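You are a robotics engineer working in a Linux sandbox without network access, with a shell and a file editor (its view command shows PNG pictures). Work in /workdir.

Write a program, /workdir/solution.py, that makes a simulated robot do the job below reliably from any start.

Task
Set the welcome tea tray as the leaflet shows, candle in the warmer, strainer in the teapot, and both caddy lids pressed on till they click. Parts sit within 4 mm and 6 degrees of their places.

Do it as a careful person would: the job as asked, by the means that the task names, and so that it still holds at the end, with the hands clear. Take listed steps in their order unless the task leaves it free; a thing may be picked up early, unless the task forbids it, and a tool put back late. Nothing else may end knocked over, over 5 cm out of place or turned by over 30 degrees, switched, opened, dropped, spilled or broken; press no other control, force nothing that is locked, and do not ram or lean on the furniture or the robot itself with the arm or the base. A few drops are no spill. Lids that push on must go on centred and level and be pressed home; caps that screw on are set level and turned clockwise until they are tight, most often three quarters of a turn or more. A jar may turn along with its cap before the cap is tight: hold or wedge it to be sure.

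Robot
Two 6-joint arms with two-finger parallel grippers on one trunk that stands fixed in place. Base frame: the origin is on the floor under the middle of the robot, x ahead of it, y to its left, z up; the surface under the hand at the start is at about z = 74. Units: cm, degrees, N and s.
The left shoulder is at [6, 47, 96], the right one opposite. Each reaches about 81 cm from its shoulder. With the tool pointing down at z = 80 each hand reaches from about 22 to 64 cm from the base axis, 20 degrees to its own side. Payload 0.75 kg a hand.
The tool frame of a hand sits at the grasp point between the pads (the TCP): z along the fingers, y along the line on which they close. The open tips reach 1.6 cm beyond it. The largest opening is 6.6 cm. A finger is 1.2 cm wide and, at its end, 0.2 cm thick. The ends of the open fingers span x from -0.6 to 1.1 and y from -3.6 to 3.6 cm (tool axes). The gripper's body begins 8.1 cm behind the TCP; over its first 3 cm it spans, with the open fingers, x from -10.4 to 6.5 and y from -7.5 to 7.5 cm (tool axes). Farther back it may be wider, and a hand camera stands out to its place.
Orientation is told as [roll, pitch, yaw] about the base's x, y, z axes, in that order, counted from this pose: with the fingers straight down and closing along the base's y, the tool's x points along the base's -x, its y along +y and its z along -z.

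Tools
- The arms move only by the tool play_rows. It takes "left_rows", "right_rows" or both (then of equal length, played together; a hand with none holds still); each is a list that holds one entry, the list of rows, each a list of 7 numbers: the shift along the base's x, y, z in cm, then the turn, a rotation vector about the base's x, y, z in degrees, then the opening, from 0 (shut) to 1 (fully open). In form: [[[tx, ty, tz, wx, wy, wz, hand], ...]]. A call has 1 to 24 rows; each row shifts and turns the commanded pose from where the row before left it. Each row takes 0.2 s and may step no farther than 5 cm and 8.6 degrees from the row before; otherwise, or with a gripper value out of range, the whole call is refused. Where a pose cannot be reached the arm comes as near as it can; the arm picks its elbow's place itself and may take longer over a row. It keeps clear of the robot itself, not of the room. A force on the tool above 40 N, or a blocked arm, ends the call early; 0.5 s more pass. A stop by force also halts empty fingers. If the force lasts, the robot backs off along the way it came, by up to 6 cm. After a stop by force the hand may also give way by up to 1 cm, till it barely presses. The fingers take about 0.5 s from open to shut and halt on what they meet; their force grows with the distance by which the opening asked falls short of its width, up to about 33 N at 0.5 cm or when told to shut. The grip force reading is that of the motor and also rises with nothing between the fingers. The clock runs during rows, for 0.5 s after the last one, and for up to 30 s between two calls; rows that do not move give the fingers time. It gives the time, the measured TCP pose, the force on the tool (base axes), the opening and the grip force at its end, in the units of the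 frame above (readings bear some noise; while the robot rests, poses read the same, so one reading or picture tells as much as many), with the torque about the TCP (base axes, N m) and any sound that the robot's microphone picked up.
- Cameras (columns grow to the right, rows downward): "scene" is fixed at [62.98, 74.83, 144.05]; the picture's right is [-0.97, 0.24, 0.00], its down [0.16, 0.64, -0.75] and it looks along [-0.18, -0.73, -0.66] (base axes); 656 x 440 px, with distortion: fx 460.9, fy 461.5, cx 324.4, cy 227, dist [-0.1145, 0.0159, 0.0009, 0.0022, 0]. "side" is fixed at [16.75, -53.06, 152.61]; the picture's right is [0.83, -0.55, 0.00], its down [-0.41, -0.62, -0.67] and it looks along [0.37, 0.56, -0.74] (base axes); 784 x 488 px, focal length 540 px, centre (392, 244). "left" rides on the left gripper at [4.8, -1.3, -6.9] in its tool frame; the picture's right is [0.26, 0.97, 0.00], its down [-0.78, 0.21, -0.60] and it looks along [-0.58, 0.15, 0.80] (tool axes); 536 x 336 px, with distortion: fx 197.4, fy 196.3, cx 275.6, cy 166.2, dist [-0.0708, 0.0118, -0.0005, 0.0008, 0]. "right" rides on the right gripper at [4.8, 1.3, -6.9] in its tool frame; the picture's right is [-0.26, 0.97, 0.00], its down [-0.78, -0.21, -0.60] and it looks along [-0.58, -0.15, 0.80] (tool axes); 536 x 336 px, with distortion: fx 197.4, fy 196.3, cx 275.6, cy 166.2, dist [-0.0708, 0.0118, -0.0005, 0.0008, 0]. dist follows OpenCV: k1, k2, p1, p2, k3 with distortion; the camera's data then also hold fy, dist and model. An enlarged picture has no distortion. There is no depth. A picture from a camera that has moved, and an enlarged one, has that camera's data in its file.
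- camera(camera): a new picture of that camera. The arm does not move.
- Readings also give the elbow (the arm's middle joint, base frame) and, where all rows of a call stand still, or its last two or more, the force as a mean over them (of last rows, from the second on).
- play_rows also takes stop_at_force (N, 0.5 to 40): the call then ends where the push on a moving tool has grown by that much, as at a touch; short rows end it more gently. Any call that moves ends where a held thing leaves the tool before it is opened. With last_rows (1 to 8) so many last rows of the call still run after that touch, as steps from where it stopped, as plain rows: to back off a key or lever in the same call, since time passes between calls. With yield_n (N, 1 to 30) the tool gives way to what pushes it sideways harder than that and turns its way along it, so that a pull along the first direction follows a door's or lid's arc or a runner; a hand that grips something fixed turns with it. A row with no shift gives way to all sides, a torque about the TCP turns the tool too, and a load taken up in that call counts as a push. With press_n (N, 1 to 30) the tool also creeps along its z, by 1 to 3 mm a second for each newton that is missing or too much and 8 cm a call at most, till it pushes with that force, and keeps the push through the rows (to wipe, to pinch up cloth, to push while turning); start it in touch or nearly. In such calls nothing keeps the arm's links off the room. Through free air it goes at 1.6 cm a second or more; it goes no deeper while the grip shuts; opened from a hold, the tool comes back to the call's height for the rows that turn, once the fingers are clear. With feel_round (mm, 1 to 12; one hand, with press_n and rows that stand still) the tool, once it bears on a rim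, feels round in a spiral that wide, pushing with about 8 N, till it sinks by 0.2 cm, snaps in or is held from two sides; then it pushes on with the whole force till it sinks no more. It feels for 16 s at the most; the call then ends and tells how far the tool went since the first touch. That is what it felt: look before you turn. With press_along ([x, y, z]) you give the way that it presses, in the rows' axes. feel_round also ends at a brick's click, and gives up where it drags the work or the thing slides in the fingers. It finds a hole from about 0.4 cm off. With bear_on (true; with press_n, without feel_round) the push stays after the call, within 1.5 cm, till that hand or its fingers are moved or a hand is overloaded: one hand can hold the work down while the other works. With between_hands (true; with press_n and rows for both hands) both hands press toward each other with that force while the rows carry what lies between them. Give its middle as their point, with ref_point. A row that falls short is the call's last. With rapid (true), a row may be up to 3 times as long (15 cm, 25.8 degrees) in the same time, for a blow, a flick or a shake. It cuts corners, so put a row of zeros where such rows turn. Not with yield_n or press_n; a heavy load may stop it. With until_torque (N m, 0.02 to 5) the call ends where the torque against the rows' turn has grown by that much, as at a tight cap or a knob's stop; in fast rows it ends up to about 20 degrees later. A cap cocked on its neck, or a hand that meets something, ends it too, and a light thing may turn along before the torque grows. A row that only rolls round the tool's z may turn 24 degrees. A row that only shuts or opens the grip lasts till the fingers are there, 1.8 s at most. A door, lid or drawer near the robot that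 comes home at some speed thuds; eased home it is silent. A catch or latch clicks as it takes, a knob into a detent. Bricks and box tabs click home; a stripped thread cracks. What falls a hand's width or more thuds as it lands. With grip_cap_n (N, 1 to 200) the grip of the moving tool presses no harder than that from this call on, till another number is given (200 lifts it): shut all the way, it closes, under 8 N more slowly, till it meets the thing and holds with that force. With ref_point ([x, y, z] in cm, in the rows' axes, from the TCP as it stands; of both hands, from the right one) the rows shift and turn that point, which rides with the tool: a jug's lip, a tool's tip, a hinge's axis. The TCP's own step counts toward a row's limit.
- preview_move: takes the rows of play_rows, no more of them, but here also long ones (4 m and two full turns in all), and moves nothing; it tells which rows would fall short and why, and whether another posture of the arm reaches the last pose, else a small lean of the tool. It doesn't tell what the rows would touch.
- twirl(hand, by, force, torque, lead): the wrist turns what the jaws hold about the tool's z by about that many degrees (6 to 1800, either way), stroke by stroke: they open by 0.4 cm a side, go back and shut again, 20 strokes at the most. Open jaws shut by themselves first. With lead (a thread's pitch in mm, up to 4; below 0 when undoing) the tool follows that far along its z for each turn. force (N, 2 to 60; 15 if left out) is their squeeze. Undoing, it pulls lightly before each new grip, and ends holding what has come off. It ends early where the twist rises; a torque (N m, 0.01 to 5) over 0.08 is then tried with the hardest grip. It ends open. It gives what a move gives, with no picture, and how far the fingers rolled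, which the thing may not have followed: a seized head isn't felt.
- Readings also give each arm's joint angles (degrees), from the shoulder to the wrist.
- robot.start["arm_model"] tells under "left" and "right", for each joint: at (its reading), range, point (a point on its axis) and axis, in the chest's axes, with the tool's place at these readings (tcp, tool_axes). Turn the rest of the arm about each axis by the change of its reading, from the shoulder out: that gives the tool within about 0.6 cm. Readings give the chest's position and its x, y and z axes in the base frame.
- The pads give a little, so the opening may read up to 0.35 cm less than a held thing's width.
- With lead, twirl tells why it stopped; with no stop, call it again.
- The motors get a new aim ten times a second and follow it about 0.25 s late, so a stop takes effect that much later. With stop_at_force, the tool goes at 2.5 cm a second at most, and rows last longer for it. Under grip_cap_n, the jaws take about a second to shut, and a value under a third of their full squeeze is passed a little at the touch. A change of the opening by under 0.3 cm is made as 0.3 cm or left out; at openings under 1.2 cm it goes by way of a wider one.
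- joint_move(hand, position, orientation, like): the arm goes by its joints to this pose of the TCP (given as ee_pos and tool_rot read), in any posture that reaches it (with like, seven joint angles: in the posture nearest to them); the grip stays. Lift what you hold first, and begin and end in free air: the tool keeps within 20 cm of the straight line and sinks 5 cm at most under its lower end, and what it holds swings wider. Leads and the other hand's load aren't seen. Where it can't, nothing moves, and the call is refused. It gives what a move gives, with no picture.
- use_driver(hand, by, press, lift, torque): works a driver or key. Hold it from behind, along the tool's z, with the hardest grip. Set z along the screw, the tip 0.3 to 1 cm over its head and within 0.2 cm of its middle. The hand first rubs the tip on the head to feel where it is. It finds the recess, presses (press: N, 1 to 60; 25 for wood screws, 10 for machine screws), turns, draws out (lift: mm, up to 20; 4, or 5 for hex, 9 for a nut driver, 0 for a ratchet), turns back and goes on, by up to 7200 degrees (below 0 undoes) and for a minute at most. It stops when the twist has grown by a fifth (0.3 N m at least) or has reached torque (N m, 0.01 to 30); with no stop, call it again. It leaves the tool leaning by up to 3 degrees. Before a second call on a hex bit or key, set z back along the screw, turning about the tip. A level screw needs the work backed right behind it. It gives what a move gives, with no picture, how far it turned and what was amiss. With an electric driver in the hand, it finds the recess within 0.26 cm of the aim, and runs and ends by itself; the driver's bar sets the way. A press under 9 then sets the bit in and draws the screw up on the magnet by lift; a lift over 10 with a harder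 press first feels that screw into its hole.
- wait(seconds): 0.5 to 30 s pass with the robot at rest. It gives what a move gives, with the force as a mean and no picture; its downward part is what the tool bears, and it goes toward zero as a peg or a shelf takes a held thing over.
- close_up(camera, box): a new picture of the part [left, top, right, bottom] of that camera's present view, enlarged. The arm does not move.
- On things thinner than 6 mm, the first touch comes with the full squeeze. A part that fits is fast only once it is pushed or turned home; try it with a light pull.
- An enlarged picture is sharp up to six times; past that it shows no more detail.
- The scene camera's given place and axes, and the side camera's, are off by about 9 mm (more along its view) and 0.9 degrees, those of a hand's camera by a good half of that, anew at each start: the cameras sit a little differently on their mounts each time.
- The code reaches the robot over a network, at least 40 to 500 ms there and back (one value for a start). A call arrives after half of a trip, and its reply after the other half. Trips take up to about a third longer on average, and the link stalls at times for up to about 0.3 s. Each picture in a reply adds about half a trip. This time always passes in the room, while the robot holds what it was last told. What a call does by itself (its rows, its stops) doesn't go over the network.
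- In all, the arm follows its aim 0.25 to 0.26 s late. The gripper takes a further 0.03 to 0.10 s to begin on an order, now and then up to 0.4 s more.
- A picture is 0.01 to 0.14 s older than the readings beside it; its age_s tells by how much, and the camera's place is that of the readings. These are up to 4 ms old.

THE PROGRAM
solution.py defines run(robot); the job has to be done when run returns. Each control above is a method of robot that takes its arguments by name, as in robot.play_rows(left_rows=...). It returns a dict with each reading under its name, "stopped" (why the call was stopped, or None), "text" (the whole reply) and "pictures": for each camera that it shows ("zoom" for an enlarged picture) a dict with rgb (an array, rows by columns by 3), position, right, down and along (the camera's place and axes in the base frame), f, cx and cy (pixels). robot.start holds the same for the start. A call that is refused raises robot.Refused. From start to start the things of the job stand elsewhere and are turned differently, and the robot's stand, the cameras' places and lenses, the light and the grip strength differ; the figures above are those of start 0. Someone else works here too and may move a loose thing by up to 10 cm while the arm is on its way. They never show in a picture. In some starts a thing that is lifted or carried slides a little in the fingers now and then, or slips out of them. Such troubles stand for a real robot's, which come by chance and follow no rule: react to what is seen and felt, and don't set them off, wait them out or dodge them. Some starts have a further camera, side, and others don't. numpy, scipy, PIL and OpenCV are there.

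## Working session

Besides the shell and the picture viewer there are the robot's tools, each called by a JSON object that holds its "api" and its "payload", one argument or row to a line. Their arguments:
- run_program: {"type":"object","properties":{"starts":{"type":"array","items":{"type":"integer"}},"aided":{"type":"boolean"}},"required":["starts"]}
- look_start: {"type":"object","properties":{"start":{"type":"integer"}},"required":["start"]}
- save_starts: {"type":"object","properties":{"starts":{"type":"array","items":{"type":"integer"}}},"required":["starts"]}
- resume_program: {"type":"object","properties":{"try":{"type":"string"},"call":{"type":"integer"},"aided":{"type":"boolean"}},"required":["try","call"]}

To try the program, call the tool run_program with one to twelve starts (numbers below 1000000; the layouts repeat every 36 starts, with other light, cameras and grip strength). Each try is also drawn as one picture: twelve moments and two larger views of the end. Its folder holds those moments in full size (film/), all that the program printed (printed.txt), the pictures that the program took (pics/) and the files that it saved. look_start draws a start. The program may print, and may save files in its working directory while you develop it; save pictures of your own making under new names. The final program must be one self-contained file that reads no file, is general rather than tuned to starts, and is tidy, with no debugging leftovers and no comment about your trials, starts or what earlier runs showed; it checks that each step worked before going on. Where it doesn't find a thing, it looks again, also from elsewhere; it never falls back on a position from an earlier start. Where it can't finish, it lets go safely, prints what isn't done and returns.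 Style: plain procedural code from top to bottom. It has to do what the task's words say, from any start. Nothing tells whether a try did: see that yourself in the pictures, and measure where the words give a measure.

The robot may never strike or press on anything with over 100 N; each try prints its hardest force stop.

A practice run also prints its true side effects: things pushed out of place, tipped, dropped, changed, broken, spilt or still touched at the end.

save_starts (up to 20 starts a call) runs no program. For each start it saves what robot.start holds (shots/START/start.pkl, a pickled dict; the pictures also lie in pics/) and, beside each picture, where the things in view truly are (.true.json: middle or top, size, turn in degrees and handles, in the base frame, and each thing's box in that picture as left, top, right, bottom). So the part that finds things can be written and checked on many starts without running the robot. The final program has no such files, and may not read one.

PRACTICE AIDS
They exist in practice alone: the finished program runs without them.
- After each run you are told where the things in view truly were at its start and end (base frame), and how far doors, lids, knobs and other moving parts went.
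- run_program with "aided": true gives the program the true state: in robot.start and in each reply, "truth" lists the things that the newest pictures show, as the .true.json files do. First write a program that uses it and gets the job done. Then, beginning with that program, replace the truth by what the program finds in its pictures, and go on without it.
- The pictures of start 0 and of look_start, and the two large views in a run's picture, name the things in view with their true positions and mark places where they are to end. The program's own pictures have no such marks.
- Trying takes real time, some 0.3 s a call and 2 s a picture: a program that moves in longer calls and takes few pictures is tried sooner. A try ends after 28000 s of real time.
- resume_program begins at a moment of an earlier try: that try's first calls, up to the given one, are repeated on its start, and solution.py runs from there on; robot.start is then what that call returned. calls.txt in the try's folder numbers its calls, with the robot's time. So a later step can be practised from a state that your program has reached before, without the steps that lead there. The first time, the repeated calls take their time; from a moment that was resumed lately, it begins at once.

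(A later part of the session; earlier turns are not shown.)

```bash
cd /workdir && ls runs/027_start466; cat runs/027_start466/printed.txt; grep -v -E "s (play_rows|camera)$" runs/027_start466/calls.txt | head; sed -n 420,900p solution.py
```

```text
calls.txt
film
film.png
pics
printed.txt
solution.py
the right arm was stopped in row 5 (right hand): the force on the tool passed its limit at 40 N (the readings are from after the stop); the commanded pose is now the measured one
The tray is set.
1 2.0 s joint_move
2 3.6 s joint_move
269 430.5 s wait
272 436.1 s joint_move
    pixels = project(view, points)
    across = project(view, points + normals * depth / view["f"]) - pixels
    size = depth[:, 0] / np.linalg.norm(across, axis=1) / view["f"]
    across = unit(across)
    offsets = np.arange(-reach - 1.5, reach + 1.6, 0.5)
    line = pixels[:, None] + offsets[None, :, None] * across[:, None]
    side = across[:, None, ::-1] * (-1, 1)
    values = lookup(view["log"], line) + lookup(view["log"], line + side) + lookup(view["log"], line - side)
    slope = np.linalg.norm(values[:, 2:] - values[:, :-2], axis=2) / 3
    before, here, after = slope[:, :-2], slope[:, 1:-1], slope[:, 2:]
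    strength = np.where((here > before) & (here >= after) & in_sight(view, points[:, None], line[:, 2:-2]), here, 0)
    where = offsets[2:-2] + 0.25 * (before - after) / np.minimum(before - 2 * here + after, -1e-9)
    best = np.argsort(-strength, axis=1)[:, :4]
    strength, where = np.take_along_axis(strength, best, 1), np.take_along_axis(where, best, 1)
    weight = strength ** 2 / (strength ** 2 + 0.04 ** 2)
    return where * (weight > 0), weight, size


def fit_edges(view, shown, things, loose, expected, doubt, reaches=(4, 2)):
    """Moves the loose items (things, or the view itself) till the edges of the shown things fit the picture.

    expected and doubt are the items' poses and their joint covariance as known before. Gives the covariance
    afterwards and, by name, the share of each shown thing's edge points that were found and their number.
    """
    slots = {id(item): slice(6 * k, 6 * k + 6) for k, item in enumerate(loose)}
    prior, found = np.linalg.inv(doubt), {}
    for reach in reaches:
        blocks = []
        for thing in shown:
            points, normals = outline(view, thing, things)
            if len(points) < 6:
                continue
            where, weight, size = find_edges(view, points, normals, reach)
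            J = np.zeros((len(points), len(prior)))
            for item, sign in ((view, -1), (thing, 1)):
                if id(item) in slots:
                    lever = np.radians(np.cross(points - item["pose"][:3, 3], normals))
                    J[:, slots[id(item)]] = sign * np.c_[normals, lever] / size[:, None]
            trust = np.full(len(points), min(1, 60 / len(points)) ** 0.5 / 4)
            blocks.append((J, where, weight, trust, thing["name"]))
        if not blocks:
            break
        J, where, weight, trust = (np.concatenate([block[k] for block in blocks]) for k in range(4))
        start = np.concatenate([difference(item["pose"], before) for item, before in zip(loose, expected)])
        step, finest = np.zeros(len(prior)), max(reach / 6, 0.5)
        for sigma in np.r_[np.geomspace(reach / 2, finest, 6), finest, finest]:
            miss = where - (J @ step)[:, None]
            share = weight ** 2 * np.exp(-0.5 * (miss / sigma) ** 2)
            share *= (trust / (share.sum(1) + 0.12) / sigma ** 2)[:, None]
            A = (J * share.sum(1, keepdims=True)).T @ J + prior
            step += np.linalg.solve(A, J.T @ (share * miss).sum(1) - prior @ (start + step))
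        doubt = np.linalg.inv(A)
        for item in loose:
            item["pose"] = nudged(item["pose"], step[slots[id(item)]])
        found = {name: (float(((abs(where - (J @ step)[:, None]) < 1.0) * weight).max(1).mean()), len(J))
                 for J, where, weight, _, name in blocks}
    return doubt, found


def edge_distances(view):
    """For eight edge directions, how far each pixel is from an edge that runs that way."""
    if "edges" not in view:
        smooth = cv2.GaussianBlur(view["log"], (0, 0), 0.6)
        gx, gy = cv2.Sobel(smooth, -1, 1, 0) / 8, cv2.Sobel(smooth, -1, 0, 1) / 8
        xx, yy, xy = (gx * gx).sum(2), (gy * gy).sum(2), (gx * gy).sum(2)
        angle, size = 0.5 * np.arctan2(2 * xy, xx - yy), np.sqrt(xx + yy)
        gx, gy = (np.clip(size * w * 20000, -32000, 32000).astype(np.int16) for w in (np.cos(angle), np.sin(angle)))
        edge = cv2.Canny(gx, gy, 400, 900, L2gradient=True) > 0
        maps = [cv2.distanceTransform((~(edge & (abs(np.sin(angle - k * np.pi / 8)) < 0.36))).astype(np.uint8),
                                      cv2.DIST_L2, 3) for k in range(8)]
        view["edges"] = np.minimum(np.array(maps), 60).astype(np.float16)
    return view["edges"]


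def match_scores(view, local, directions, sigma):
    """How well sets of edge points (set, point, xyz in the camera's frame) lie on edges of the picture."""
    pixels = to_pixels(view, local)
    inside = in_picture(view, pixels)
    index = np.where(inside[..., None], pixels + 0.5, 0).astype(int)
    gap = edge_distances(view)[directions, index[..., 1], index[..., 0]].astype(np.float32)
    inside &= view["fingers"][index[..., 1], index[..., 0]] > np.linalg.norm(local, axis=-1)
    return np.where(inside, 1 / (1 + (gap / sigma) ** 2), 0.3)


def edge_directions(view, points, normals):
    eye = view["pose"][:3, 3]
    way = project(view, points + 0.01 * np.cross(normals, unit(points - eye))) - project(view, points)
    return np.rint(np.arctan2(way[:, 0], -way[:, 1]) * 8 / np.pi).astype(int) % 8


def outline_scores(view, thing, shifts):
    """How well the thing's outline lies on edges of the picture after each of these shifts."""
    points, normals = outline(dict(view, fingers=np.full((2, 2), FAR, np.float32)), thing, [], 6.0)
    if len(points) < 10:
        return np.full(len(shifts), 0.3)
    local = apply(inverse(view["pose"]), points + shifts[:, None])
    return match_scores(view, local, edge_directions(view, points, normals), 2.5).mean(1)


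def search(view, item, shown, things, doubt, tries=800):
    """Coarse search for the pose of the view or of one thing, as far afield as the covariance says."""
    edges = [outline(view, thing, things, 7.0) for thing in shown]
    points, normals = np.vstack([p for p, _ in edges]), np.vstack([n for _, n in edges])
    if len(points) < 12:
        return 0.0
    random = np.random.default_rng(0)
    pick = random.permutation(len(points))[:160]
    points, directions = points[pick], edge_directions(view, points[pick], normals[pick])
    root = np.linalg.cholesky(doubt)
    origin, back = item["pose"][:3, 3], inverse(view["pose"])
    draws = random.standard_normal((2 * tries, 6)) * 1.2
    draws[0] = 0
    for sigma, width in ((4.0, 0.45), (3.0, 0.25), (2.2, 0.14), (1.6, 0.08), (1.3, 0.04), (1.2, 0)):
        steps = draws @ root.T
        turns = Rotation.from_rotvec(steps[:, 3:], degrees=True).as_matrix()
        if item is view:
            moved = (points - origin - steps[:, None, :3]) @ turns + origin
        else:
            moved = (points - origin) @ turns.transpose(0, 2, 1) + origin + steps[:, None, :3]
        scores = match_scores(view, apply(back, moved), directions, sigma).mean(1)
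        order = np.argsort(0.003 * (draws ** 2).sum(1) - scores)
        best = draws[order[:30]]
        draws = np.vstack([best, best[random.integers(30, size=tries) * random.integers(31, size=tries) // 30]
                           + random.standard_normal((tries, 6)) * width * random.uniform(0.3, 1.5, (tries, 1))])
    item["pose"] = nudged(item["pose"], steps[order[0]])
    return float(scores[order[0]])


# ------------------------------------------------------------------ the arms
# The motors sag and stick, so each joint is told more than it is to go: ARMS keeps what it was last told ("aim"),
# where it reads ("q") and by how much it sags. "errors" are what the cameras tell about the readings: six joint
# offsets, and six numbers of slack in the tool's own frame.

HANDS = ("left", "right")
SIDE = {"left": -1, "right": 1}
SHOULDER = {"left": np.array([6.0, 47.0, 96.0]), "right": np.array([6.0, -47.0, 96.0])}
UPPER_ARM, BEND, FOREARM, HAND = np.hypot(30, 6), np.degrees(np.arctan2(6, 30)), 30.0, 20.0
LOWEST = np.array([-170, -100, 19, -170, 10, -170])
HIGHEST = np.array([170, 69.8, 170, 170, 122, 170])
SAG = np.array([0, 1.1, 0.6, 0, 0.1, 0])
STICK = np.array([0.22, 0.72, 0.42, 0.18, 0.18, 0.25])
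STIFFNESS = np.array([0.75, 4.6, 4.0, 0.18, 0.65, 0.18])  # N m per degree
DOWN = np.diag([-1.0, 1.0, -1.0])
ARMS, SOUNDS = {}, []


class Trouble(Exception):
    """A step did not go as planned."""


def arm_poses(hand, q):
    """The elbow's place and the tool's pose for joint angles."""
    waist = rot("z", SIDE[hand] * q[..., 0])
    elbow = SHOULDER[hand] + (waist @ rot("y", q[..., 1] + BEND))[..., 2] * UPPER_ARM
    forearm = waist @ rot("y", q[..., 1] + q[..., 2])
    R = forearm @ rot("z", SIDE[hand] * q[..., 3]) @ rot("y", q[..., 4]) @ rot("z", SIDE[hand] * q[..., 5])
    return elbow, pose(R, elbow + forearm[..., 2] * FOREARM + R[..., 2] * HAND)


def joint_angles(hand, T):
    """Joint angles for tool poses; the arm is straight where a pose is too far."""
    x, y, z = np.moveaxis(T[..., :3, 3] - HAND * T[..., :3, 2] - SHOULDER[hand], -1, 0)
    cosine = (x * x + y * y + z * z - UPPER_ARM ** 2 - FOREARM ** 2) / (2 * UPPER_ARM * FOREARM)
    elbow = np.arccos(np.clip(cosine, -1, 1))
    shoulder = np.arctan2(np.hypot(x, y), z) - np.arctan2(FOREARM * np.sin(elbow), UPPER_ARM + FOREARM * np.cos(elbow))
    waist, shoulder, elbow = np.degrees([np.arctan2(y, x), shoulder, elbow])
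    M = (rot("z", waist) @ rot("y", shoulder + elbow)).swapaxes(-1, -2) @ T[..., :3, :3]
    twist, pitch, roll = np.degrees([np.arctan2(M[..., 1, 2], M[..., 0, 2]), np.arccos(np.clip(M[..., 2, 2], -1, 1)),
                                     np.arctan2(M[..., 2, 1], -M[..., 2, 0])])
    side = SIDE[hand]
    return np.stack([side * waist, shoulder - BEND, elbow + BEND, side * twist, pitch, side * roll], -1)


def true_tool(hand, q=None, errors=None):
    """Where the fingers truly are at these readings."""
    errors = ARMS[hand]["errors"] if errors is None else errors
    return arm_poses(hand, (ARMS[hand]["q"] if q is None else q) + errors[:6])[1] @ nudged(np.eye(4), errors[6:])


def readings_for(hand, T):
    """The readings at which the fingers truly have these poses."""
    errors = ARMS[hand]["errors"]
    return joint_angles(hand, T @ inverse(nudged(np.eye(4), errors[6:]))) - errors[:6]


def within_reach(hand, T, elbow=LOWEST[2]):
    """Readings for the poses, or for the nearest ones toward the shoulder that leave the elbow bent so far."""
    back = unit((SHOULDER[hand] - T[..., :3, 3] + HAND * T[..., :3, 2]) * (1, 1, 0))
    pull, step = np.full(T.shape[:-2], 12.75), 6.4
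    for _ in range(8):
        q = readings_for(hand, shifted(T, (pull - step)[..., None] * back))
        pull, step = pull - step * ((q[..., 2] >= elbow) & (q[..., 1] <= HIGHEST[1])), step / 2
    return np.clip(readings_for(hand, shifted(T, pull[..., None] * back)), LOWEST - 3, HIGHEST + 3)


def with_bent_elbow(hand, T, ends):
    """Readings for poses on a way. Away from its ends the elbow stays bent: a straight arm reads false forces."""
    gaps = [np.linalg.norm(T[..., :3, 3] - true_tool(hand, q)[:3, 3], axis=-1) for q in ends]
    return within_reach(hand, T, np.min([q[2] + 4 * gap for q, gap in zip(ends, gaps)], 0).clip(LOWEST[2], 36))


def tool_pose(place, azimuth, tilt=0.0):
    """Fingers down, closing level, then tilted toward the azimuth. The camera is on the far side from it."""
    return pose(rot("z", azimuth) @ rot("y", -tilt) @ DOWN, place)


def take_readings(reply):
    if reply.get("heard"):
        SOUNDS.append(str(reply["heard"]))
    for hand, arm in ARMS.items():
        if hand + "_ee_pos" not in reply:
            continue
        R = Rotation.from_euler("xyz", reply[hand + "_tool_rot"], degrees=True).as_matrix() @ DOWN
        arm["read"], arm["width"] = pose(R, reply[hand + "_ee_pos"]), reply[hand + "_width"]
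        q = np.delete(np.array(reply[hand + "_joint angles"], float), 2)
        poses = arm_poses(hand, q + np.vstack([np.zeros(6), 0.1 * np.eye(6)]))[1]
        weights = np.array([30, 30, 30, 8, 8, 8])
        J = np.array([difference(T, poses[0]) * 10 * weights for T in poses[1:]]).T
        arm["q"] = q + np.linalg.solve(J.T @ J + 100 * np.eye(6), J.T @ (difference(arm["read"], poses[0]) * weights))
    return reply


def eased(length):
    """Positions along a way, a step of 1 at the most, that speed up and slow down gently."""
    count = 2
    while True:
        k = np.arange(count)
        steps = np.minimum(1, np.minimum(0.2 + 0.3 * k, 0.06 + 0.1 * k[::-1] + 0.045 * k[::-1] ** 2))
        if steps.sum() >= length:
            return np.cumsum(steps) * length / steps.sum()
        count += 1


def rows_through(hand, aims, pace):
    """Rows that take the arm through these aims, in calls of at most 24, each with the aim at its end."""
    fine = np.vstack([np.linspace(a, b, 8, endpoint=False) for a, b in zip(aims, aims[1:])] + [aims[-1]])
    poses = arm_poses(hand, fine)[1]
    shifts = np.linalg.norm(np.diff(poses[:, :3, 3], axis=0), axis=1)
    turns = Rotation.from_matrix(poses[1:, :3, :3] @ poses[:-1, :3, :3].swapaxes(1, 2)).magnitude()
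    sizes = np.max([shifts / 4.3, np.degrees(turns) / 7.6, abs(np.diff(fine, axis=0)).max(1) / 12], 0)
    way = np.r_[0, np.cumsum(sizes / pace + 1e-9)]
    count = int(way[-1] / 19.5) + 1
    calls, last = [], poses[0]
    for k in range(count):
        marks = k * way[-1] / count + eased(way[-1] / count)
        q = np.array([np.interp(marks, way, fine[:, j]) for j in range(6)]).T
        rows = []
        for T in arm_poses(hand, q)[1]:
            rows.append(difference(T, last).tolist() + [ARMS[hand]["opening"]])
            last = T
        calls.append((rows, q[-1]))
    return calls


def play(robot, hand, rows, **options):
    reply = take_readings(robot.play_rows(**{hand + "_rows": [rows]}, **options))
    if reply["stopped"]:
        ARMS[hand]["aim"], ARMS[hand]["astray"] = ARMS[hand]["q"] - ARMS[hand]["sag"], True
    return reply


def aim_through(robot, hand, aims, pace):
    for rows, aim in rows_through(hand, [ARMS[hand]["aim"]] + aims, pace):
        ARMS[hand]["aim"] = aim
        reply = play(robot, hand, rows)
        if reply["stopped"]:
            raise Trouble(f"the {hand} arm was {reply['stopped']}")
    return reply


def move(robot, hand, way, pace=1.0, free=True):
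    """Takes the joints through these readings. Only a move through free air tells about the sag."""
    arm = ARMS[hand]
    start, lead, aims = arm["q"], arm["aim"] - arm["q"] + arm["sag"], []
    for before, q in zip([start] + list(way), way):
        moving = abs(q - before) > 0.02
        lead = np.where(moving, STICK * np.sign(q - before), lead)
        if before is start:
            aims.append(start - arm["sag"] + lead)
        aims.append(np.clip(q - arm["sag"] + lead, LOWEST - 4, HIGHEST + (4, 0.1, 4, 4, 4, 4)))
    aim_through(robot, hand, aims, pace)
    if free:
        lag = arm["q"] - arm["aim"]
        followed = moving & ((arm["q"] - start) * np.sign(lead) > 0.03) | (abs(q - start) > 3)
        sag = np.where(followed, lag + lead.clip(-STICK, STICK), np.clip(arm["sag"], lag - STICK, lag + STICK))
        sag = np.where(moving & ~followed, lag + np.sign(lead) * (STICK - 0.1), sag)
        arm["sag"] = arm["sag"] + (sag - arm["sag"]) * np.clip(0.35 + abs(sag - arm["sag"]) / 2, 0, 0.85)


def straight_way(hand, start, goal):
    step = difference(goal, start)
    count = int(max(np.linalg.norm(step[:3]) / 1.5, np.linalg.norm(step[3:]) / 8)) + 1
    return list(within_reach(hand, np.array([nudged(start, step * k / count) for k in range(1, count + 1)])))


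def levers(hand, q, point):
    """A point of the tool: its place, and how far it goes for one degree of each joint."""
    places = apply(true_tool(hand, q + np.vstack([np.zeros(6), 0.1 * np.eye(6)])), point[None])[:, 0]
    return places[0], (places[1:] - places[0]).T * 10


def push_offsets(hand, q, point, force):
    """How far beyond their readings the joints are to be told to go for a push straight down at this point."""
    return -np.degrees(levers(hand, q, point)[1][2]) / 100 * force / STIFFNESS


def rise_by(robot, hand, height, pace=0.5):
    move(robot, hand, straight_way(hand, true_tool(hand), raised(true_tool(hand), height)), pace)


def way_to(hand, goal, point):
    """A straight way that brings a point of the tool to its place in the goal; if short, with the wrist at rest."""
    q, place = ARMS[hand]["q"].copy(), apply(goal, point)
    if np.linalg.norm(apply(true_tool(hand), point) - place) < 2:
        for _ in range(4):
            here, J = levers(hand, q, point)
            q[:3] += np.linalg.solve(J[:, :3].T @ J[:, :3] + 2e-4 * np.eye(3), J[:, :3].T @ (place - here))
        T = true_tool(hand, q)
        if (np.linalg.norm(difference(T, goal)[3:]) < 1.8 and np.linalg.norm(apply(T, point) - place) < 0.03
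                and q[2] > LOWEST[2] - 3 and q[1] < HIGHEST[1] + 0.3):
            return [q]
    return straight_way(hand, true_tool(hand), goal)


def steer(robot, hand, goal, point, sideways=0.05, upward=0.12, tries=6):
    """Moves till the point of the tool reads as near to its place as asked. Gives what is left over."""
    for attempt in range(tries + 1):
        miss = apply(true_tool(hand), point) - apply(goal, point)
        turn = np.linalg.norm(difference(true_tool(hand), goal)[3:])
        if attempt == tries or np.hypot(*miss[:2]) < sideways and abs(miss[2]) < upward and turn < 2.2:
            return miss
        move(robot, hand, way_to(hand, goal, point), 0.5)


def set_fingers(robot, hand, width, force=200):
    ARMS[hand]["opening"] = float(np.clip(width / OPEN, 0, 1))
    return play(robot, hand, [[0, 0, 0, 0, 0, 0, ARMS[hand]["opening"]]] * 2, grip_cap_n=force)


def go_by_joints(robot, hand, T):
    """A move to a pose that is given outright, so that the arm's aim is known again."""
    arm, q = ARMS[hand], joint_angles(hand, T)
    angles = Rotation.from_matrix(T[:3, :3] @ DOWN).as_euler("xyz", degrees=True)
    take_readings(robot.joint_move(hand=hand, position=T[:3, 3].tolist(), orientation=angles.tolist(),
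                                   like=np.insert(q, 2, 0).tolist()))
    arm.update(aim=q, sag=SAG.copy(), astray=False)


# ------------------------------------------------------------------ what is known about the table
# One Kalman filter holds both arms' errors and the poses of all things, so each picture of a hand's camera
# calibrates the arm and locates the things at once. A held thing is kept apart, as its pose in the tool.

SLOTS = {"left": slice(0, 12), "right": slice(12, 24)}
SLOTS.update({name: slice(24 + 6 * k, 30 + 6 * k) for k, name in enumerate(KINDS)})
OFFSETS = np.array([1.2, 1.2, 2.0, 2.5, 3.0, 3.0])
SLACK = np.array([0.14, 0.14, 0.12, 0.3, 0.3, 0.3])
THINGS, WORLD = {}, {}


def spread(sideways, upward, tilt, turn):
    return np.diag(np.square([sideways, sideways, upward, tilt, tilt, turn]))


def forget(name, doubt):
    WORLD["doubt"][SLOTS[name]] = 0
    WORLD["doubt"][:, SLOTS[name]] = 0
    WORLD["doubt"][SLOTS[name], SLOTS[name]] = doubt


def loosen(thing, sideways, upward=0.0, tilt=0.0, turn=0.0):
    slot = SLOTS[thing["name"]]
    WORLD["doubt"][slot, slot] += spread(sideways, upward, tilt, turn if thing["kind"] in ("tray", "teapot") else 0)


def put_on_map(name, T, sideways=0.3, upward=0.01, tilt=0.05, beside=None):
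    """Enters a thing with so much doubt; beside another thing, on top of the doubt about where that one is."""
    thing = THINGS.setdefault(name, dict(name=name, kind=KINDS[name], seat=None, clicked=False, centred=False))
    thing.update(pose=T, lost=False, held=False, dropped=False, askew=tilt > 1)
    forget(name, np.zeros((6, 6)))
    if beside not in (None, name):
        own, other = (slice(SLOTS[each].start, SLOTS[each].start + 2) for each in (name, beside))
        WORLD["doubt"][own] = WORLD["doubt"][other]
        WORLD["doubt"][:, own] = WORLD["doubt"][:, other]
    turn = 15 * sideways if name in ("tray", "teapot") or fallen(T) else 0.01
    WORLD["doubt"][SLOTS[name], SLOTS[name]] += spread(sideways, upward, tilt, turn)
    return thing


def held_thing():
    return next((thing for thing in THINGS.values() if thing["held"]), None)


def standing(*but):
    return [thing for thing in THINGS.values() if not thing["held"] and not any(thing is other for other in but)]


def is_loose(thing):
    return thing["kind"] != "tray" and not thing["seat"]


def seated_in(place):
    return next((thing for thing in THINGS.values() if thing["seat"] == place), None)


def things_on(thing):
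    return [other for other in THINGS.values() if other["seat"] and SEATS[other["seat"]][0] == thing["name"]]


def riders(thing):
    """What stays in or on a thing while it is carried: the candle, or a lid that has clicked."""
    return [other for other in things_on(thing) if other["kind"] == "candle" or other["clicked"]]


def seat_pose(place):
    """The pose in the tray's frame that the leaflet gives to this place."""
    support, height, _ = SEATS[place]
    if support == "tray":
        return upright(*RECESSES[place][:2], height, HANDLE_TURN)
    return raised(seat_pose(support), height)


def place_of(place):
    """The pose that a thing has in this place, on its support as that stands or, if it is to move, will stand."""
    support, height, _ = SEATS[place]
    stays = support == "tray" or seated_in(support) or (seated_in(place) or place == "candle") and support in THINGS
    under = levelled(THINGS[support]["pose"]) if stays else place_of(support)
    x, y = RECESSES[place][:2] if place in RECESSES else (0, 0)
    return upright(*apply(under, np.array([x, y, height])), heading(THINGS["tray"]["pose"][:, 0]) + HANDLE_TURN)


def camera_pose(view, errors=None):
    return true_tool(view["hand"], view["q"], errors) @ ARMS[view["hand"]]["mount"]


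def take_view(robot, hand):
    view = make_view(robot.camera(camera=hand)["pictures"][hand])
    view.update(hand=hand, tool=ARMS[hand]["read"])
    return view


def prepare(view):
    arm = ARMS[view["hand"]]
    view["q"] = joint_angles(view["hand"], view["read"] @ inverse(arm["read mount"]))
    view["pose"] = camera_pose(view)
    draw_fingers(view, arm["mount"], arm["width"])
    return view


def calibrate_mount(hand, views):
    """Finds where the camera sits, as read and in truth, by the open fingers. False if they do not show plainly."""
    mounts = np.median([inverse(view["tool"]) @ view["read"] for view in views], 0)
    read = pose(Rotation.from_matrix(mounts[:3, :3]).as_matrix(), mounts[:3, 3])
    view = {key: views[0][key] for key in ("rgb", "f", "scale", "centre", "dist")}
    view.update(log=np.median([each["log"] for each in views], 0), fingers=np.full_like(views[0]["fingers"], FAR))
    fingers, fits = [{"name": "fingers", "kind": "fingers", "pose": np.eye(4)}], []
    # The camera's place is least sure along its view, so the search begins at several depths.
    axes = np.kron(np.eye(2), read[:3, :3])
    near, doubt = (axes @ spread(aside, ahead, 0.35, 0.35) @ axes.T for aside, ahead in ((0.5, 0.3), (0.35, 0.65)))
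    for depth in np.arange(-2.5, 2.6, 0.5):
        view["pose"] = read @ pose(p=(0, 0, depth))
        search(view, view, fingers, fingers, near, 1500)
        _, found = fit_edges(view, fingers, fingers, [view], [read], doubt, (5, 3, 2, 2))
        fits.append((agreement(found), view["pose"]))
    share, mount = max(fits, key=lambda fit: fit[0])
    ARMS[hand].update({"read mount": read, "mount": mount})
    return share > 0.8


def agreement(found):
    """The share of all edge points that were found."""
    return sum(share * count for share, count in found.values()) / (sum(count for _, count in found.values()) + 10)


def observe(view, tries=500):
    """Takes one view into the filter. Gives each shown thing's share of edges found, and their number."""
    arm, slot = ARMS[view["hand"]], SLOTS[view["hand"]]
    way = difference(view["read"], arm.get("last look", np.eye(4)))
    keep = 0.97 * np.exp(-np.linalg.norm(way[:3]) / 12 - np.linalg.norm(way[3:]) / 40)
    S, slack = WORLD["doubt"], slice(slot.start + 6, slot.stop)
    arm["last look"] = view["read"]
    arm["errors"][6:] *= keep
```

```bash
cd /workdir && sed -n 900,1380p solution.py
```

```text
    arm["errors"][6:] *= keep
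    S[slack] *= keep
    S[:, slack] *= keep
    S[slack, slack] += np.diag((1 - keep ** 2) * SLACK ** 2)
    view["pose"] = camera_pose(view)
    eye = view["pose"][:3, 3]
    near = [thing for thing in standing() if np.linalg.norm(thing["pose"][:3, 3] - eye) < 55]
    for thing in THINGS.values():
        if thing["held"]:
            thing["pose"] = true_tool(view["hand"], view["q"]) @ thing["grip"]
    blocking = [thing for thing in THINGS.values() if not thing["lost"]]
    shown = [thing for thing in near if not thing["lost"] and len(outline(view, thing, [], 8.0)[0]) > 3]
    if not shown:
        return {}
    H = np.zeros((6 + 6 * len(shown), len(S)))
    H[:6, slot] = np.array([difference(camera_pose(view, arm["errors"] + 0.01 * e), view["pose"]) * 100
                            for e in np.eye(12)]).T
    for k, thing in enumerate(shown):
        loosen(thing, 0.012, 0.004, 0.02, 0.03)
        H[6 + 6 * k:12 + 6 * k, SLOTS[thing["name"]]] = np.eye(6)
    loose, before = [view] + shown, H @ S @ H.T
    expected = [item["pose"] for item in loose]
    search(view, view, shown, blocking, before[:6, :6] + spread(0.1, 0.1, 0.1, 0.1), tries)
    after, found = fit_edges(view, shown, blocking, loose, expected, before)
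    step = np.concatenate([difference(item["pose"], T) for item, T in zip(loose, expected)])
    if agreement(found) < 0.4:
        for item, T in zip(loose, expected):
            item["pose"] = T
        return found
    gain = np.linalg.solve(before, H @ S).T
    for hand in HANDS:
        ARMS[hand]["errors"] += gain[SLOTS[hand]] @ step
    for thing in standing(*shown):
        thing["pose"] = nudged(thing["pose"], gain[SLOTS[thing["name"]]] @ step)
    S -= gain @ (before - after) @ gain.T
    S[:] = (S + S.T) / 2
    return found


def refit(views, thing, doubt, tries=0):
    """Fits one thing to views whose poses are taken as known. Gives the share of its edges that were found."""
    things, found = [other for other in THINGS.values() if not other["lost"]], {}
    for k, view in enumerate(views):
        expected = thing["pose"]
        if tries and not found:
            search(view, thing, [thing], things, doubt, tries)
        doubt, shares = fit_edges(view, [thing], things, [thing], [expected], doubt)
        doubt = doubt + spread(0.15, 0.05, 0.1, 0.1)
        found.update({k: share for share in shares.values()})
    return agreement(found)


# ------------------------------------------------------------------ finding things afresh

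AREA = np.array([(22.0, -60.0), (88.0, 52.0)])
# The circles (radius, height) by which a kind of thing is spotted.
CIRCLES = {"warmer": [(4.59, 4.2), (4.24, 4.2)], "teapot": [(3.0, 7.4), (2.56, 7.4)],
           "ring": [(4.6, 0.9), (1.98, 0.9)], "cup": [(2.89, 5.1), (2.59, 5.1)], "strainer": [(3.0, 4.2), (2.19, 5.1)],
           "caddy": [(1.99, 6.0)], "lid": [(2.7, 0.9)], "cap": [(2.3, 1.6)], "milk": [(1.82, 2.5)],
           "candle": [(1.89, 1.6)]}
# Where on a thing to take its colour (radius, height), and that colour beside the table's, in logarithms:
# red less green, blue less green, brightness.
COLOURS = {"warmer": ([(1, 0.4), (3, 0.8), (4.59, 2), (4.22, 3)], (-0.16, -0.01, -0.1)),
           "teapot": ([(4.66, 4.75), (4.15, 5.82), (2.8, 7.4)], (-0.17, 0.0, 0.1)),
           "ring": ([(2.5, 0.87), (4, 0.87)], (-0.04, 0.09, 0.1)),
           "cup": ([(2.75, 5.2), (2.78, 3.5), (2.55, 4.4)], (-0.03, 0.05, 0.25)),
           "strainer": ([(2.35, 2), (2.3, 5), (2.75, 4.18), (2.19, 4)], (-0.03, 0.09, 0.1)),
           "green caddy": ([(2.19, 0.7), (2.19, 4.1)], (-0.4, -0.26, -0.9)),
           "red caddy": ([(2.19, 0.7), (2.19, 4.1)], (0.7, 0.0, -0.9)),
           "lid": ([(1.7, 1.31), (2.3, 1.13)], (-0.17, 0.01, 0.25)),
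           "cap": ([(0.8, 1.6), (1.7, 1.6)], (0.17, -0.62, -0.2)),
           "milk": ([(1.2, 2.5), (1.5, 2.5)], (-0.4, 0.5, -0.15)),
           "candle": ([(0.8, 1.6), (1.4, 1.6)], (-0.02, 0.04, 0.55))}


def grid(area, cell, height):
    x, y = np.meshgrid(np.arange(area[0, 0], area[1, 0], cell), np.arange(area[0, 1], area[1, 1], cell), indexing="ij")
    return np.stack([x, y, np.full_like(x, height)], -1).astype(np.float32)


def colours_at(view, points):
    """Colours beside the table's, and which of the points are in sight."""
    pixels = project(view, points)
    r, g, b = np.moveaxis(np.log(lookup(view["rgb"], pixels) + np.float32(8)), -1, 0)
    colours = np.stack([r - g, b - g, (r + g + b) / 3], -1) - ARMS[view["hand"]].get("table", 0)
    return colours, in_sight(view, points, pixels)


def learn_table_colour(hand, views):
    ARMS[hand]["table"] = 0
    samples = [colours_at(view, grid(np.array([(30, -42), (72, 42)]), 1.0, TABLE)) for view in views]
    ARMS[hand]["table"] = np.median(np.vstack([colours[seen] for colours, seen in samples]), 0)


@functools.cache
def tray_templates():
    x, y = np.mgrid[-19:19.1:0.8, -19:19.1:0.8] - 0.1
    templates = []
    for yaw in range(0, 360, 6):
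        u, v = np.moveaxis(np.stack([x, y], -1) @ rot("z", yaw)[:2, :2], -1, 0)
        out = np.maximum(abs(u) - TRAY_HALF[0], abs(v) - TRAY_HALF[1])
        floor = np.any([np.hypot(u - a, v - b) < r for name, (a, b, r) in RECESSES.items()
                        if KINDS[name] != "caddy"], 0)
        wood, cork = (out < 0) - 1.5 * ((out > 0) & (out < 2.5)), (out < 0) * (floor - 0.25)
        templates.append((yaw, np.dstack([wood, 2 * cork]).astype(np.float32) / float((out < 0).sum())))
    return templates


def spot_tray(view):
    """The likeliest pose of the tray in this view, by its brown wood and the cork in its recesses, and a score."""
    points = grid(AREA + [(-19, -19), (19, 19)], 0.8, TABLE + TRAY_DECK)
    colours, seen = colours_at(view, points)
    wood = np.clip(colours[..., 0] / 0.07 - 0.8, 0, 1) * seen
    cork = wood * np.clip(colours[..., 2] / 0.2 + 1.6, 0, 1)
    image, best = np.dstack([wood - 0.4 * seen, cork]).astype(np.float32), (-1, None)
    for yaw, template in tray_templates():
        _, score, _, (j, i) = cv2.minMaxLoc(cv2.matchTemplate(image, template, cv2.TM_CCORR))
        if score > best[0]:
            best = score, upright(*points[i + 24, j + 24, :2], yaw=yaw)
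    return best


def edge_field(views, points):
    """Edge directions in a level plane as doubled angles, summed over the views, and how many views see each point."""
    field, count = np.zeros(points.shape[:2] + (2,), np.float32), np.zeros(points.shape[:2], np.float32)
    for view in views:
        pixels = project(view, points)
        steep = unit(view["pose"][:3, 3].astype(np.float32) - points)[..., 2]
        seen = cv2.erode(in_sight(view, points, pixels).astype(np.float32), np.ones((3, 3))) * steep ** 2
        image = cv2.GaussianBlur(lookup(view["log"], pixels), (0, 0), 0.6)
        gx, gy = cv2.Sobel(image, -1, 0, 1) / 8, cv2.Sobel(image, -1, 1, 0) / 8
        xx, yy, xy = (np.einsum("ijk,ijk->ij", a, b) for a, b in ((gx, gx), (gy, gy), (gx, gy)))
        field += np.dstack([xx - yy, 2 * xy]) * (seen / (xx + yy + 0.035 ** 2))[..., None]
        count += seen
    return field, count


def circle_spots(views, kinds, area, floor, cell=0.22):
    """For each kind the places, best first, where the views show its circles."""
    fields, spots = {}, {}
    for kind in kinds:
        score = 0
        for radius, height in CIRCLES[kind]:
            points = grid(area, cell, floor + height)
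            if height not in fields:
                fields[height] = edge_field(views, points)
            field, count = fields[height]
            x, y = np.mgrid[-25:26, -25:26] * cell
            band, angle = np.exp(-0.5 * ((np.hypot(x, y) - radius) / 0.12) ** 2), 2 * np.arctan2(y, x)
            band /= band.sum()
            match = sum(cv2.filter2D(field[..., k], -1, band * wave(angle)) for k, wave in enumerate((np.cos, np.sin)))
            score = score + match / (cv2.filter2D(count, -1, band) + 0.25) / len(CIRCLES[kind])
        peaks = np.argwhere((score == cv2.dilate(score, np.ones((9, 9)))) & (score > 0.15))
        peaks = sorted(peaks, key=lambda peak: -score[tuple(peak)])[:14]
        spots[kind] = [(float(score[tuple(peak)]), points[tuple(peak)][:2]) for peak in peaks]
    return spots


def colour_match(views, thing):
    """From 1 where the thing's place has its colour down to 0."""
    probes, colour = COLOURS.get(thing["name"]) or COLOURS[thing["kind"]]
    points = np.vstack([circle(0, 0, z, r, 0.5)[0] for r, z in probes])
    points, taken = apply(thing["pose"], points), []
    for view in views:
        colours, seen = colours_at(view, points)
        if seen.any():
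            taken.append(colours[seen][~hidden(points[seen], view["pose"][:3, 3], [thing])])
    if sum(map(len, taken)) < 5:
        return 0.0
    miss = np.vstack(taken) - colour
    tolerance = 0.045 + 0.3 * np.hypot(*colour[:2])
    return float(np.exp(-0.5 * ((miss[:, :2] ** 2).sum(1) / tolerance ** 2 + (miss[:, 2] / 0.5) ** 2)).mean())


def teapot_turn(views, T):
    """T turned so that handle and spout lie where the views show green and their edges."""
    middles = np.vstack([along(np.array(a), np.array(b), 0.3) for tube in TUBES for a, b in zip(tube, tube[1:])])
    middles = middles[abs(middles[:, 0]) > 5.2]
    turns = T @ pose(rot("z", np.arange(0, 360, 2.0)))
    points, score = apply(turns, np.c_[middles[:, 0], np.zeros(len(middles)), middles[:, 1]]), 0
    for view in views:
        colours, seen = colours_at(view, points)
        green = np.exp(-0.5 * ((colours[..., :2] - COLOURS["teapot"][1][:2]) ** 2).sum(-1) / 0.07 ** 2)
        score = score + np.where(seen, green, 0.4).mean(1)
    return turns[np.argmax(score)]


def overlaps(thing, others):
    own = section(thing["kind"])[:, 0].max()
    for other in others:
        if other["kind"] == "tray":
            local = apply(inverse(other["pose"]), thing["pose"][:3, 3])
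            if local[2] < 0.3 and (abs(local[:2]) < np.add(TRAY_HALF, own - 0.8)).all():
                return True
        elif np.hypot(*(middle_of(thing) - middle_of(other))[:2]) < own + section(other["kind"])[:, 0].max() - 0.9:
            return True
    return False


def spot_things(views, names, area=AREA, floor=TABLE):
    """Looks for these things standing on a level. Gives the poses of those that the views show."""
    spots, guesses = circle_spots(views, {KINDS[name] for name in names}, area, floor), []
    others = [thing for thing in standing() if thing["name"] not in names and not thing["lost"]]
    for name in names:
        for score, (x, y) in spots[KINDS[name]]:
            guess = {"name": name, "kind": KINDS[name], "pose": upright(x, y, floor)}
            if not overlaps(guess, others):
                guesses.append((score * colour_match(views, guess) ** 0.5, guess))
    chosen = {}
    for score, guess in sorted(guesses, key=lambda pair: -pair[0]):
        if score > 0.17 and guess["name"] not in chosen and not overlaps(guess, chosen.values()):
            chosen[guess["name"]] = dict(guess, score=score)
    if "teapot" in chosen:
        chosen["teapot"]["pose"] = teapot_turn(views, chosen["teapot"]["pose"])
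    return chosen


def spot_fallen(views, thing, area, cell=7.0):
    """Poses, best first, at which the views show the outline of this thing on its side or on its head."""
    kind, others = thing["kind"], [other for other in standing(thing) if not other["lost"]]
    tray, shifts = THINGS["tray"]["pose"], grid(np.array([(-1, -1), (1, 1)]) * cell / 2, 0.5, 0).reshape(-1, 3)
    found = []
    for floor in (TABLE, TABLE + TRAY_DECK):
        for place in grid(area + cell / 2, cell, floor).reshape(-1, 3):
            on_tray = (abs(apply(inverse(tray), place + shifts)[:, :2]) < TRAY_HALF).all(1)
            able = (on_tray == (floor > TABLE)) & (place[0] + shifts[:, 0] > WORLD["front"])
            free = shifts[able & (room(place + shifts + 2 * UP, others, 2.0, SOLID) > 1.0)]
            points = place + free[::4] + 2 * UP
            eyes = [view["pose"][:3, 3] for view in views if len(points)]
            sights = [(in_sight(view, points, project(view, points)) & ~hidden(points, eye, others)).sum()
                      / np.linalg.norm(eye - place) for view, eye in zip(views, eyes)]
            seen = [views[k] for k in np.argsort(sights)[-3:] if sights[k] > 0]
            for slant in LEANS[kind] if seen else ():
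                for yaw in range(0, 360, 15) if slant < 180 else (0,):
                    guess = {"kind": kind, "pose": resting(kind, place, slant, yaw)}
                    scores = sum(outline_scores(view, guess, free) - 0.3 for view in seen) / (len(seen) + 0.5)
                    found.append((scores.max(), dict(guess, pose=shifted(guess["pose"], free[scores.argmax()]))))
    chosen = []
    for _, guess in sorted(found, key=lambda pair: -pair[0])[:60]:
        if all(np.linalg.norm((guess["pose"] - other["pose"])[:3, 2:] * (3, 1)) > 2 for other in chosen):
            chosen.append(guess)
    return chosen[:6]


def map_clutter(views):
    """Marks where something other than the job's things stands: no view shows bare table there."""
    points = grid(AREA, 0.5, TABLE)
    bare, seen_by = np.zeros(points.shape[:2]), np.zeros(points.shape[:2])
    for view in views:
        colours, seen = colours_at(view, points)
        seen &= unit(view["pose"][:3, 3] - points)[..., 2] > 0.5
        bare += seen & (np.hypot(colours[..., 0], colours[..., 1]) < 0.06) & (abs(colours[..., 2] + 0.2) < 0.5)
        seen_by += seen
    taken = bare < 0.12 * seen_by + 0.5
    front = np.argmax((~taken).mean(1) > 0.4)
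    for thing in standing():
        local = apply(inverse(thing["pose"]), points)
        taken &= np.min([distance(thing["kind"], local + UP * z) for z in np.arange(0.3, 8)], 0) > 1.3
        if thing["kind"] != "tray":
            taken &= np.hypot(local[..., 0], local[..., 1]) > min(extent(thing["kind"])[0], 5)
    taken[:front + 3] = False
    taken = cv2.morphologyEx(taken.astype(np.uint8), cv2.MORPH_OPEN, np.ones((2, 2), np.uint8))
    taken = cv2.morphologyEx(taken, cv2.MORPH_CLOSE, np.ones((5, 5), np.uint8))
    WORLD.update(clutter=cv2.distanceTransform(1 - taken, cv2.DIST_L2, 5) * 0.5 - 0.5, front=float(points[front, 0, 0]))


# ------------------------------------------------------------------ planning grips and ways

# How a thing is taken: how far beside its axis (a wall is pinched), how far below its top the fingertips go, its
# width there, the opening on the way, the squeeze, and the hand's greatest tilt.
Grip = collections.namedtuple("Grip", "beside depth width opening squeeze tilt")
GRIPS = {"warmer": Grip(4.4, 1.6, 0.37, 2.6, 200, 36), "candle": Grip(0, 0.65, 3.78, 5.2, 15, 42),
         "ring": Grip(3.22, 0.7, 0.25, 2.2, 200, 36), "teapot": Grip(0, 0.55, 6.0, 6.6, 200, 42),
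         "strainer": Grip(0, 0.57, 4.92, 6.2, 20, 48), "lid": Grip(0, 1.2, 1.6, 3.4, 25, 48),
         "caddy": Grip(0, 2.6, 4.38, 6.0, 20, 54), "cap": Grip(0, 1.15, 4.7, 6.2, 15, 54),
         "cup": Grip(0, 1.5, 5.75, 6.6, 20, 54), "milk": Grip(0, 1.1, 3.6, 5.0, 7, 54),
         "tray": Grip(0, 0.45, TRAY_RIM, 2.4, 200, 30)}
# Where a round thing can be held across its axis, whichever way that points: height over the foot, and width.
WAISTS = {"cup": [(2.8, 5.5), (4.1, 5.65)], "strainer": [(1.3, 4.8), (2.2, 4.8)],
          "caddy": [(1.5, 4.38), (3.0, 4.38), (4.2, 4.38)], "milk": [(1.4, 3.4)], "candle": [(0.9, 3.78)],
          "cap": [(0.8, 4.7)], "lid": [(0.85, 5.4)]}
# How far the pads may go past the axis in such a hold, and what that costs.
OVERREACH = {0.5: 0.0, 0.0: 1.0, -0.7: 10.0, -1.3: 18.0}
# In the tool frame: the point of the pads that grips, and the corner of the shut fingertips that presses.
PAD, TIP = np.array([0.55, 0, 1.3]), np.array([0.8, 0, 1.6])
PUSHES = (10, 18, 25, 31, 37, 43)
TILTS, AZIMUTHS = np.arange(0, 55, 3.0), np.arange(0, 360, 10.0)
# The fingers open by this much at the least: to let go of a thing, and to get round it.
LET_GO, GET_ROUND = 0.5, 0.7
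# A pose of the hand that costs more than this is a tight one.
TIGHT = 10.0
CLUTTER_HEIGHT = 9.0
# The robot's own stand reaches this far ahead and this high.
STAND = (21.0, 85.0)


@functools.cache
def grip_poses(kind):
    """The tool's poses in the thing's frame, by side, tilt and azimuth."""
    grip = GRIPS[kind]
    sides = (1, -1) if grip.beside else (0,)
    side, tilt, azimuth = np.meshgrid(sides, TILTS[TILTS <= grip.tilt], AZIMUTHS, indexing="ij")
    R = rot("z", azimuth) @ rot("y", -tilt) @ DOWN
    height = extent(kind)[1] - grip.depth + R[..., 2, :] @ (PAD - (FINGER[0, 2], 0, FINGER[0, 0]))
    return pose(R, (side * grip.beside)[..., None] * R[..., 1] + height[..., None] * UP - R @ PAD)


def room(points, things, reach=5.0, fill=ROOFED):
    """How far points are from the table, the stand, the clutter (taller at the back) and these things."""
    ahead, high = points[..., 0], points[..., 2] - TABLE
    clutter = lookup(WORLD["clutter"], (points[..., 1::-1] - AREA[0, ::-1]) / 0.5)
    clutter = np.maximum(clutter, high - CLUTTER_HEIGHT - 2 * (ahead - 75).clip(0))
    stand = np.maximum(ahead - STAND[0], points[..., 2] - STAND[1])
    gaps = np.minimum(np.minimum(high, clutter), np.minimum(stand, reach))
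    for thing in things:
        (x, y, z), (radius, height) = middle_of(thing), span_of(thing)
        near = (abs(points[..., 0] - x) < radius + reach) & (abs(points[..., 1] - y) < radius + reach)
        near &= points[..., 2] < z + height + reach
        if near.any():
            gap = distance(thing["kind"], apply(inverse(thing["pose"]), points[near]), fill)
            gaps[near] = np.minimum(gaps[near], gap)
    return gaps


def finger_points(width, step=0.25):
    """Points on the fingers' edges and faces, from the tips upward."""
    corners = finger_sections(np.r_[np.arange(1.6, -3.5, -step), -4.1, -4.7, -6, -7.2], width).swapaxes(0, 1)
    return np.concatenate([corners, (corners + np.roll(corners, 1, 2)) / 2], 2).reshape(-1, 3)


def body_room(hand, tools, things):
    """How far hand and forearm stay from everything at these poses of the tool."""
    elbows = arm_poses(hand, joint_angles(hand, tools))[0]
    wrists = tools[:, :3, 3] - HAND * tools[:, :3, 2]
    forearms = wrists[:, None] + np.linspace(0.15, 1, 6)[:, None] * (elbows - wrists)[:, None]
    balls = np.concatenate([apply(tools, BALLS[:, :3]), forearms], 1)
    return (room(balls, things, 7.0, SOLID) - np.r_[BALLS[:, 3], [3.5] * 6]).min(1)


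def posture_costs(hand, tools):
    """Low where the joints are well within their ranges and the arm is not stretched; infinite out of reach."""
    q = readings_for(hand, tools)
    spare = (UPPER_ARM + FOREARM) * (1 - np.cos(np.radians(q[..., 2] - BEND).clip(0) / 2))
    limits = np.minimum(q - LOWEST, HIGHEST - q)[..., [1, 3, 4, 5]].min(-1)
    costs = (1.2 / (spare + 0.1) + 0.25 * (36 - q[..., 2]).clip(0) + 3 / np.maximum(limits, 0.1)
             + (q[..., 3] / 70) ** 2 + (q[..., 5] / 170) ** 2)
    return np.where((spare > 0.25) & (limits > 1) & (q[..., 2] < 135), costs, np.inf)


def hold_costs(hand, tools, width, lift, others, own=(), margin=-0.12):
    """What these poses of the tool cost, with the fingers so far open, and to be left straight upward."""
    costs = (posture_costs(hand, tools) + posture_costs(hand, raised(tools, lift))) / 2
    able = np.isfinite(costs)
    if able.any():
        points = finger_points(width)
        fingers = (room(apply(tools[able], points), others, 1.5) + 0.15 * (points[:, 2] > 0.8)).min(1)
        gaps = np.minimum(fingers, body_room(hand, tools[able], others + list(own)) / 2 - 0.1)
        costs[able] += np.where(gaps > margin, 0.5 / np.maximum(gaps, 0.04) + 50 * (0.04 - gaps).clip(0), np.inf)
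    return costs


def grip_costs(hand, thing, T, width, lift):
    """What each way of holding the thing costs, were it at the pose T and to be lifted straight from there."""
    tools, others = T @ grip_poses(thing["kind"]), standing(thing, *riders(thing))
    tilts = TILTS[:tools.shape[1], None] / GRIPS[thing["kind"]].tilt
    return hold_costs(hand, tools, width, lift, others, [dict(thing, pose=T)]) + tilts ** 2


def release_width(thing):
    return min((thing["rule"] if thing.get("held") else GRIPS[thing["kind"]]).width + LET_GO, OPEN)


def free_spots(thing, count=14):
    """Bare places on the table, clear of everything else, where the thing can be set down for a new grip."""
    points = grid(np.array([(WORLD["front"], -38), (72, 38)]), 1.5, TABLE + 1.0).reshape(-1, 3).astype(float)
    flat = [dict(other, pose=raised(other["pose"], TABLE - other["pose"][2, 3])) for other in standing(thing)]
    flat.append({"kind": "tray", "pose": WORLD.get("tray goal", THINGS["tray"]["pose"])})
    gaps = np.min([distance(other["kind"], apply(inverse(other["pose"]), points), SOLID) for other in flat], 0)
    gaps = np.minimum(gaps, lookup(WORLD["clutter"], (points[:, 1::-1] - AREA[0, ::-1]) / 0.5))
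    gaps = np.minimum(gaps, points[:, 0] - WORLD["front"] - 0.5) - span_of(thing)[0]
    reaches = np.array([np.linalg.norm(points[:, :2] - SHOULDER[hand][:2], axis=1) for hand in HANDS])
    spots = []
    for reach in (reaches.max(0), reaches[0], reaches[1]):
        worth = np.where(gaps > 0.3, np.minimum(gaps, 3.5) - np.maximum(reach - 50, 0) / 4, -np.inf)
        for _ in range(count // 3 + 1):
            if np.isfinite(worth.max()):
                best = points[np.argmax(worth)]
                worth[np.linalg.norm(points - best, axis=1) < 4] = -np.inf
                if not any(np.array_equal(best[:2], T[:2, 3]) for T in spots):
                    spots.append(upright(*best[:2]))
    return spots


def best_leg(kind, before, after):
    """The cheapest grip for both ends: its cost and its index at each end. Round things may turn on the way."""
    if kind == "teapot":
        index = np.unravel_index(np.argmin(before + after), before.shape)
        return (before + after)[index], index, index
    sums = before.min(2) + after.min(2)
    index = np.unravel_index(np.argmin(sums), sums.shape)
    return sums[index], index + (before[index].argmin(),), index + (after[index].argmin(),)


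def plan_leg(thing, place, rise, detour=False):
    """The next leg of a thing's way to its place: straight there, or to a free spot for a better grip."""
    kind, grip = thing["kind"], GRIPS[thing["kind"]]
    openings = (grip.opening, min(grip.width + GET_ROUND, OPEN))
    both = {hand: np.array([grip_costs(hand, thing, levelled(thing["pose"]), width, 2.0) + 4 * k
                            for k, width in enumerate(openings)]) for hand in HANDS}
    before = {hand: both[hand].min(0) for hand in HANDS}
    after = {hand: grip_costs(hand, thing, place, release_width(thing), rise + 0.5) for hand in HANDS}
    legs = [(*best_leg(kind, before[hand], after[hand] + (np.inf if detour else 0)), hand, place) for hand in HANDS]
    floor = min(before[hand].min() for hand in HANDS) + min(after[hand].min() for hand in HANDS)
    if detour or min(leg[0] for leg in legs) > floor + 5:
        for spot in free_spots(thing):
            between = {hand: grip_costs(hand, thing, spot, grip.opening, 2.0) for hand in HANDS}
            for turn in range(len(AZIMUTHS)) if kind == "teapot" else (0,):
                turned = {hand: np.roll(between[hand], -turn, 2) for hand in HANDS}
                rest = min(best_leg(kind, turned[hand], after[hand])[0] for hand in HANDS) + 2.5
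                for hand in HANDS:
                    cost, first, second = best_leg(kind, before[hand], turned[hand])
                    legs.append((cost + (min(rest, 40) if detour else rest), first, second, hand,
                                 spot @ pose(rot("z", AZIMUTHS[turn]))))
    cost, first, second, hand, end = min(legs, key=lambda leg: leg[0])
    return {"cost": cost, "hand": hand, "grip": grip_poses(kind)[first], "spot": None if end is place else end,
            "rule": grip._replace(opening=openings[both[hand][(slice(None), *first)].argmin()]), "from above": True}


@functools.cache
def holds_across(kind):
    """Every hold across a round thing's axis: the tool's poses by hold and azimuth, the widths, and the costs."""
    holds = []
    for (height, width), pitch, beyond in itertools.product(WAISTS[kind], range(-180, 180, 6), OVERREACH):
        T = tool_pose(height * UP, 0, pitch) @ pose(p=(0, 0, beyond) - PAD)
        if distance(kind, apply(T, finger_points(width + 0.3))).min() > -0.05:
            holds.append((pose(rot("z", AZIMUTHS)) @ T, width, OVERREACH[beyond]))
    return [np.array(column) for column in zip(*holds)]


def costs_across(hand, thing, tools, opening):
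    """What these poses of the tool cost in a hold across the thing's axis."""
    tilts = np.degrees(np.arccos(np.clip(-tools[..., 2, 2], -1, 1)))
    costs = (tilts / 45) ** 2 + (tools[..., 2, 1] / 0.3) ** 2 + np.where(tilts < 64, 0, np.inf)
    able = np.isfinite(costs)
    costs[able] += hold_costs(hand, tools[able], opening, 2.0, standing(thing))
    return costs


def plan_turn(thing):
    """The next leg for a thing that has fallen over or is hard to reach: to a free spot, upright or on its side."""
    kind, best = thing["kind"], {"cost": np.inf}
    if kind not in WAISTS or things_on(thing):
        return best
    grips, widths, extra = holds_across(kind)
    rule = GRIPS[kind]._replace(depth=2.5, opening=min(2 * extent(kind)[0] + 1.3, OPEN))
    tools = thing["pose"] @ grips
    before = {hand: 0.7 * costs_across(hand, thing, tools, rule.opening) + extra[:, None]
              + 0.3 * costs_across(hand, thing, tools @ pose(p=(0, 0, -4)), rule.opening) for hand in HANDS}
    for spot in free_spots(thing, 3):
        # The teapot's lid cannot be turned all the way: it drops upright from a slant.
        ends = np.array([resting(kind, spot[:3, 3], slant, np.arange(0, 360, 20.0))
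                         for slant in (35 if kind == "lid" else 0, LEANS[kind][0])])
        tools = ends[:, :, None, None] @ grips[:, ::len(AZIMUTHS) // 2]
        after = {hand: costs_across(hand, thing, tools, rule.opening).min(3) for hand in HANDS}
        rest = np.min([(after[hand][1] + after[hand][0].min(0) + extra).min(1) for hand in HANDS], 0) + 5
        for hand in HANDS:
            costs = before[hand].min(1) + after[hand] + np.array([np.zeros_like(rest), rest])[..., None]
            stage, yaw, hold = np.unravel_index(costs.argmin(), costs.shape)
            if costs.min() < best["cost"]:
                best = {"cost": costs.min(), "hand": hand, "grip": grips[hold, before[hand][hold].argmin()],
                        "spot": ends[stage, yaw], "rule": rule._replace(width=float(widths[hold])), "from above": False}
    return best


def plan_end(thing, places, rise, any_turn):
    """Which of these places suits the grip on a held thing best, turned and slanted which way. None if none does."""
    turns, best = pose(rot("z", np.arange(0, 360, 5.0) if any_turn else np.zeros(1))), (np.inf, None)
    for slant in (0, 2, -2):
        if best[0] > 3:
            slanted = nudged(np.eye(4), np.r_[0, 0, 0, slant * thing["grip"][1, :3]])
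            ends = (np.reshape(places, (-1, 1, 4, 4)) @ turns).reshape(-1, 4, 4) @ slanted
```

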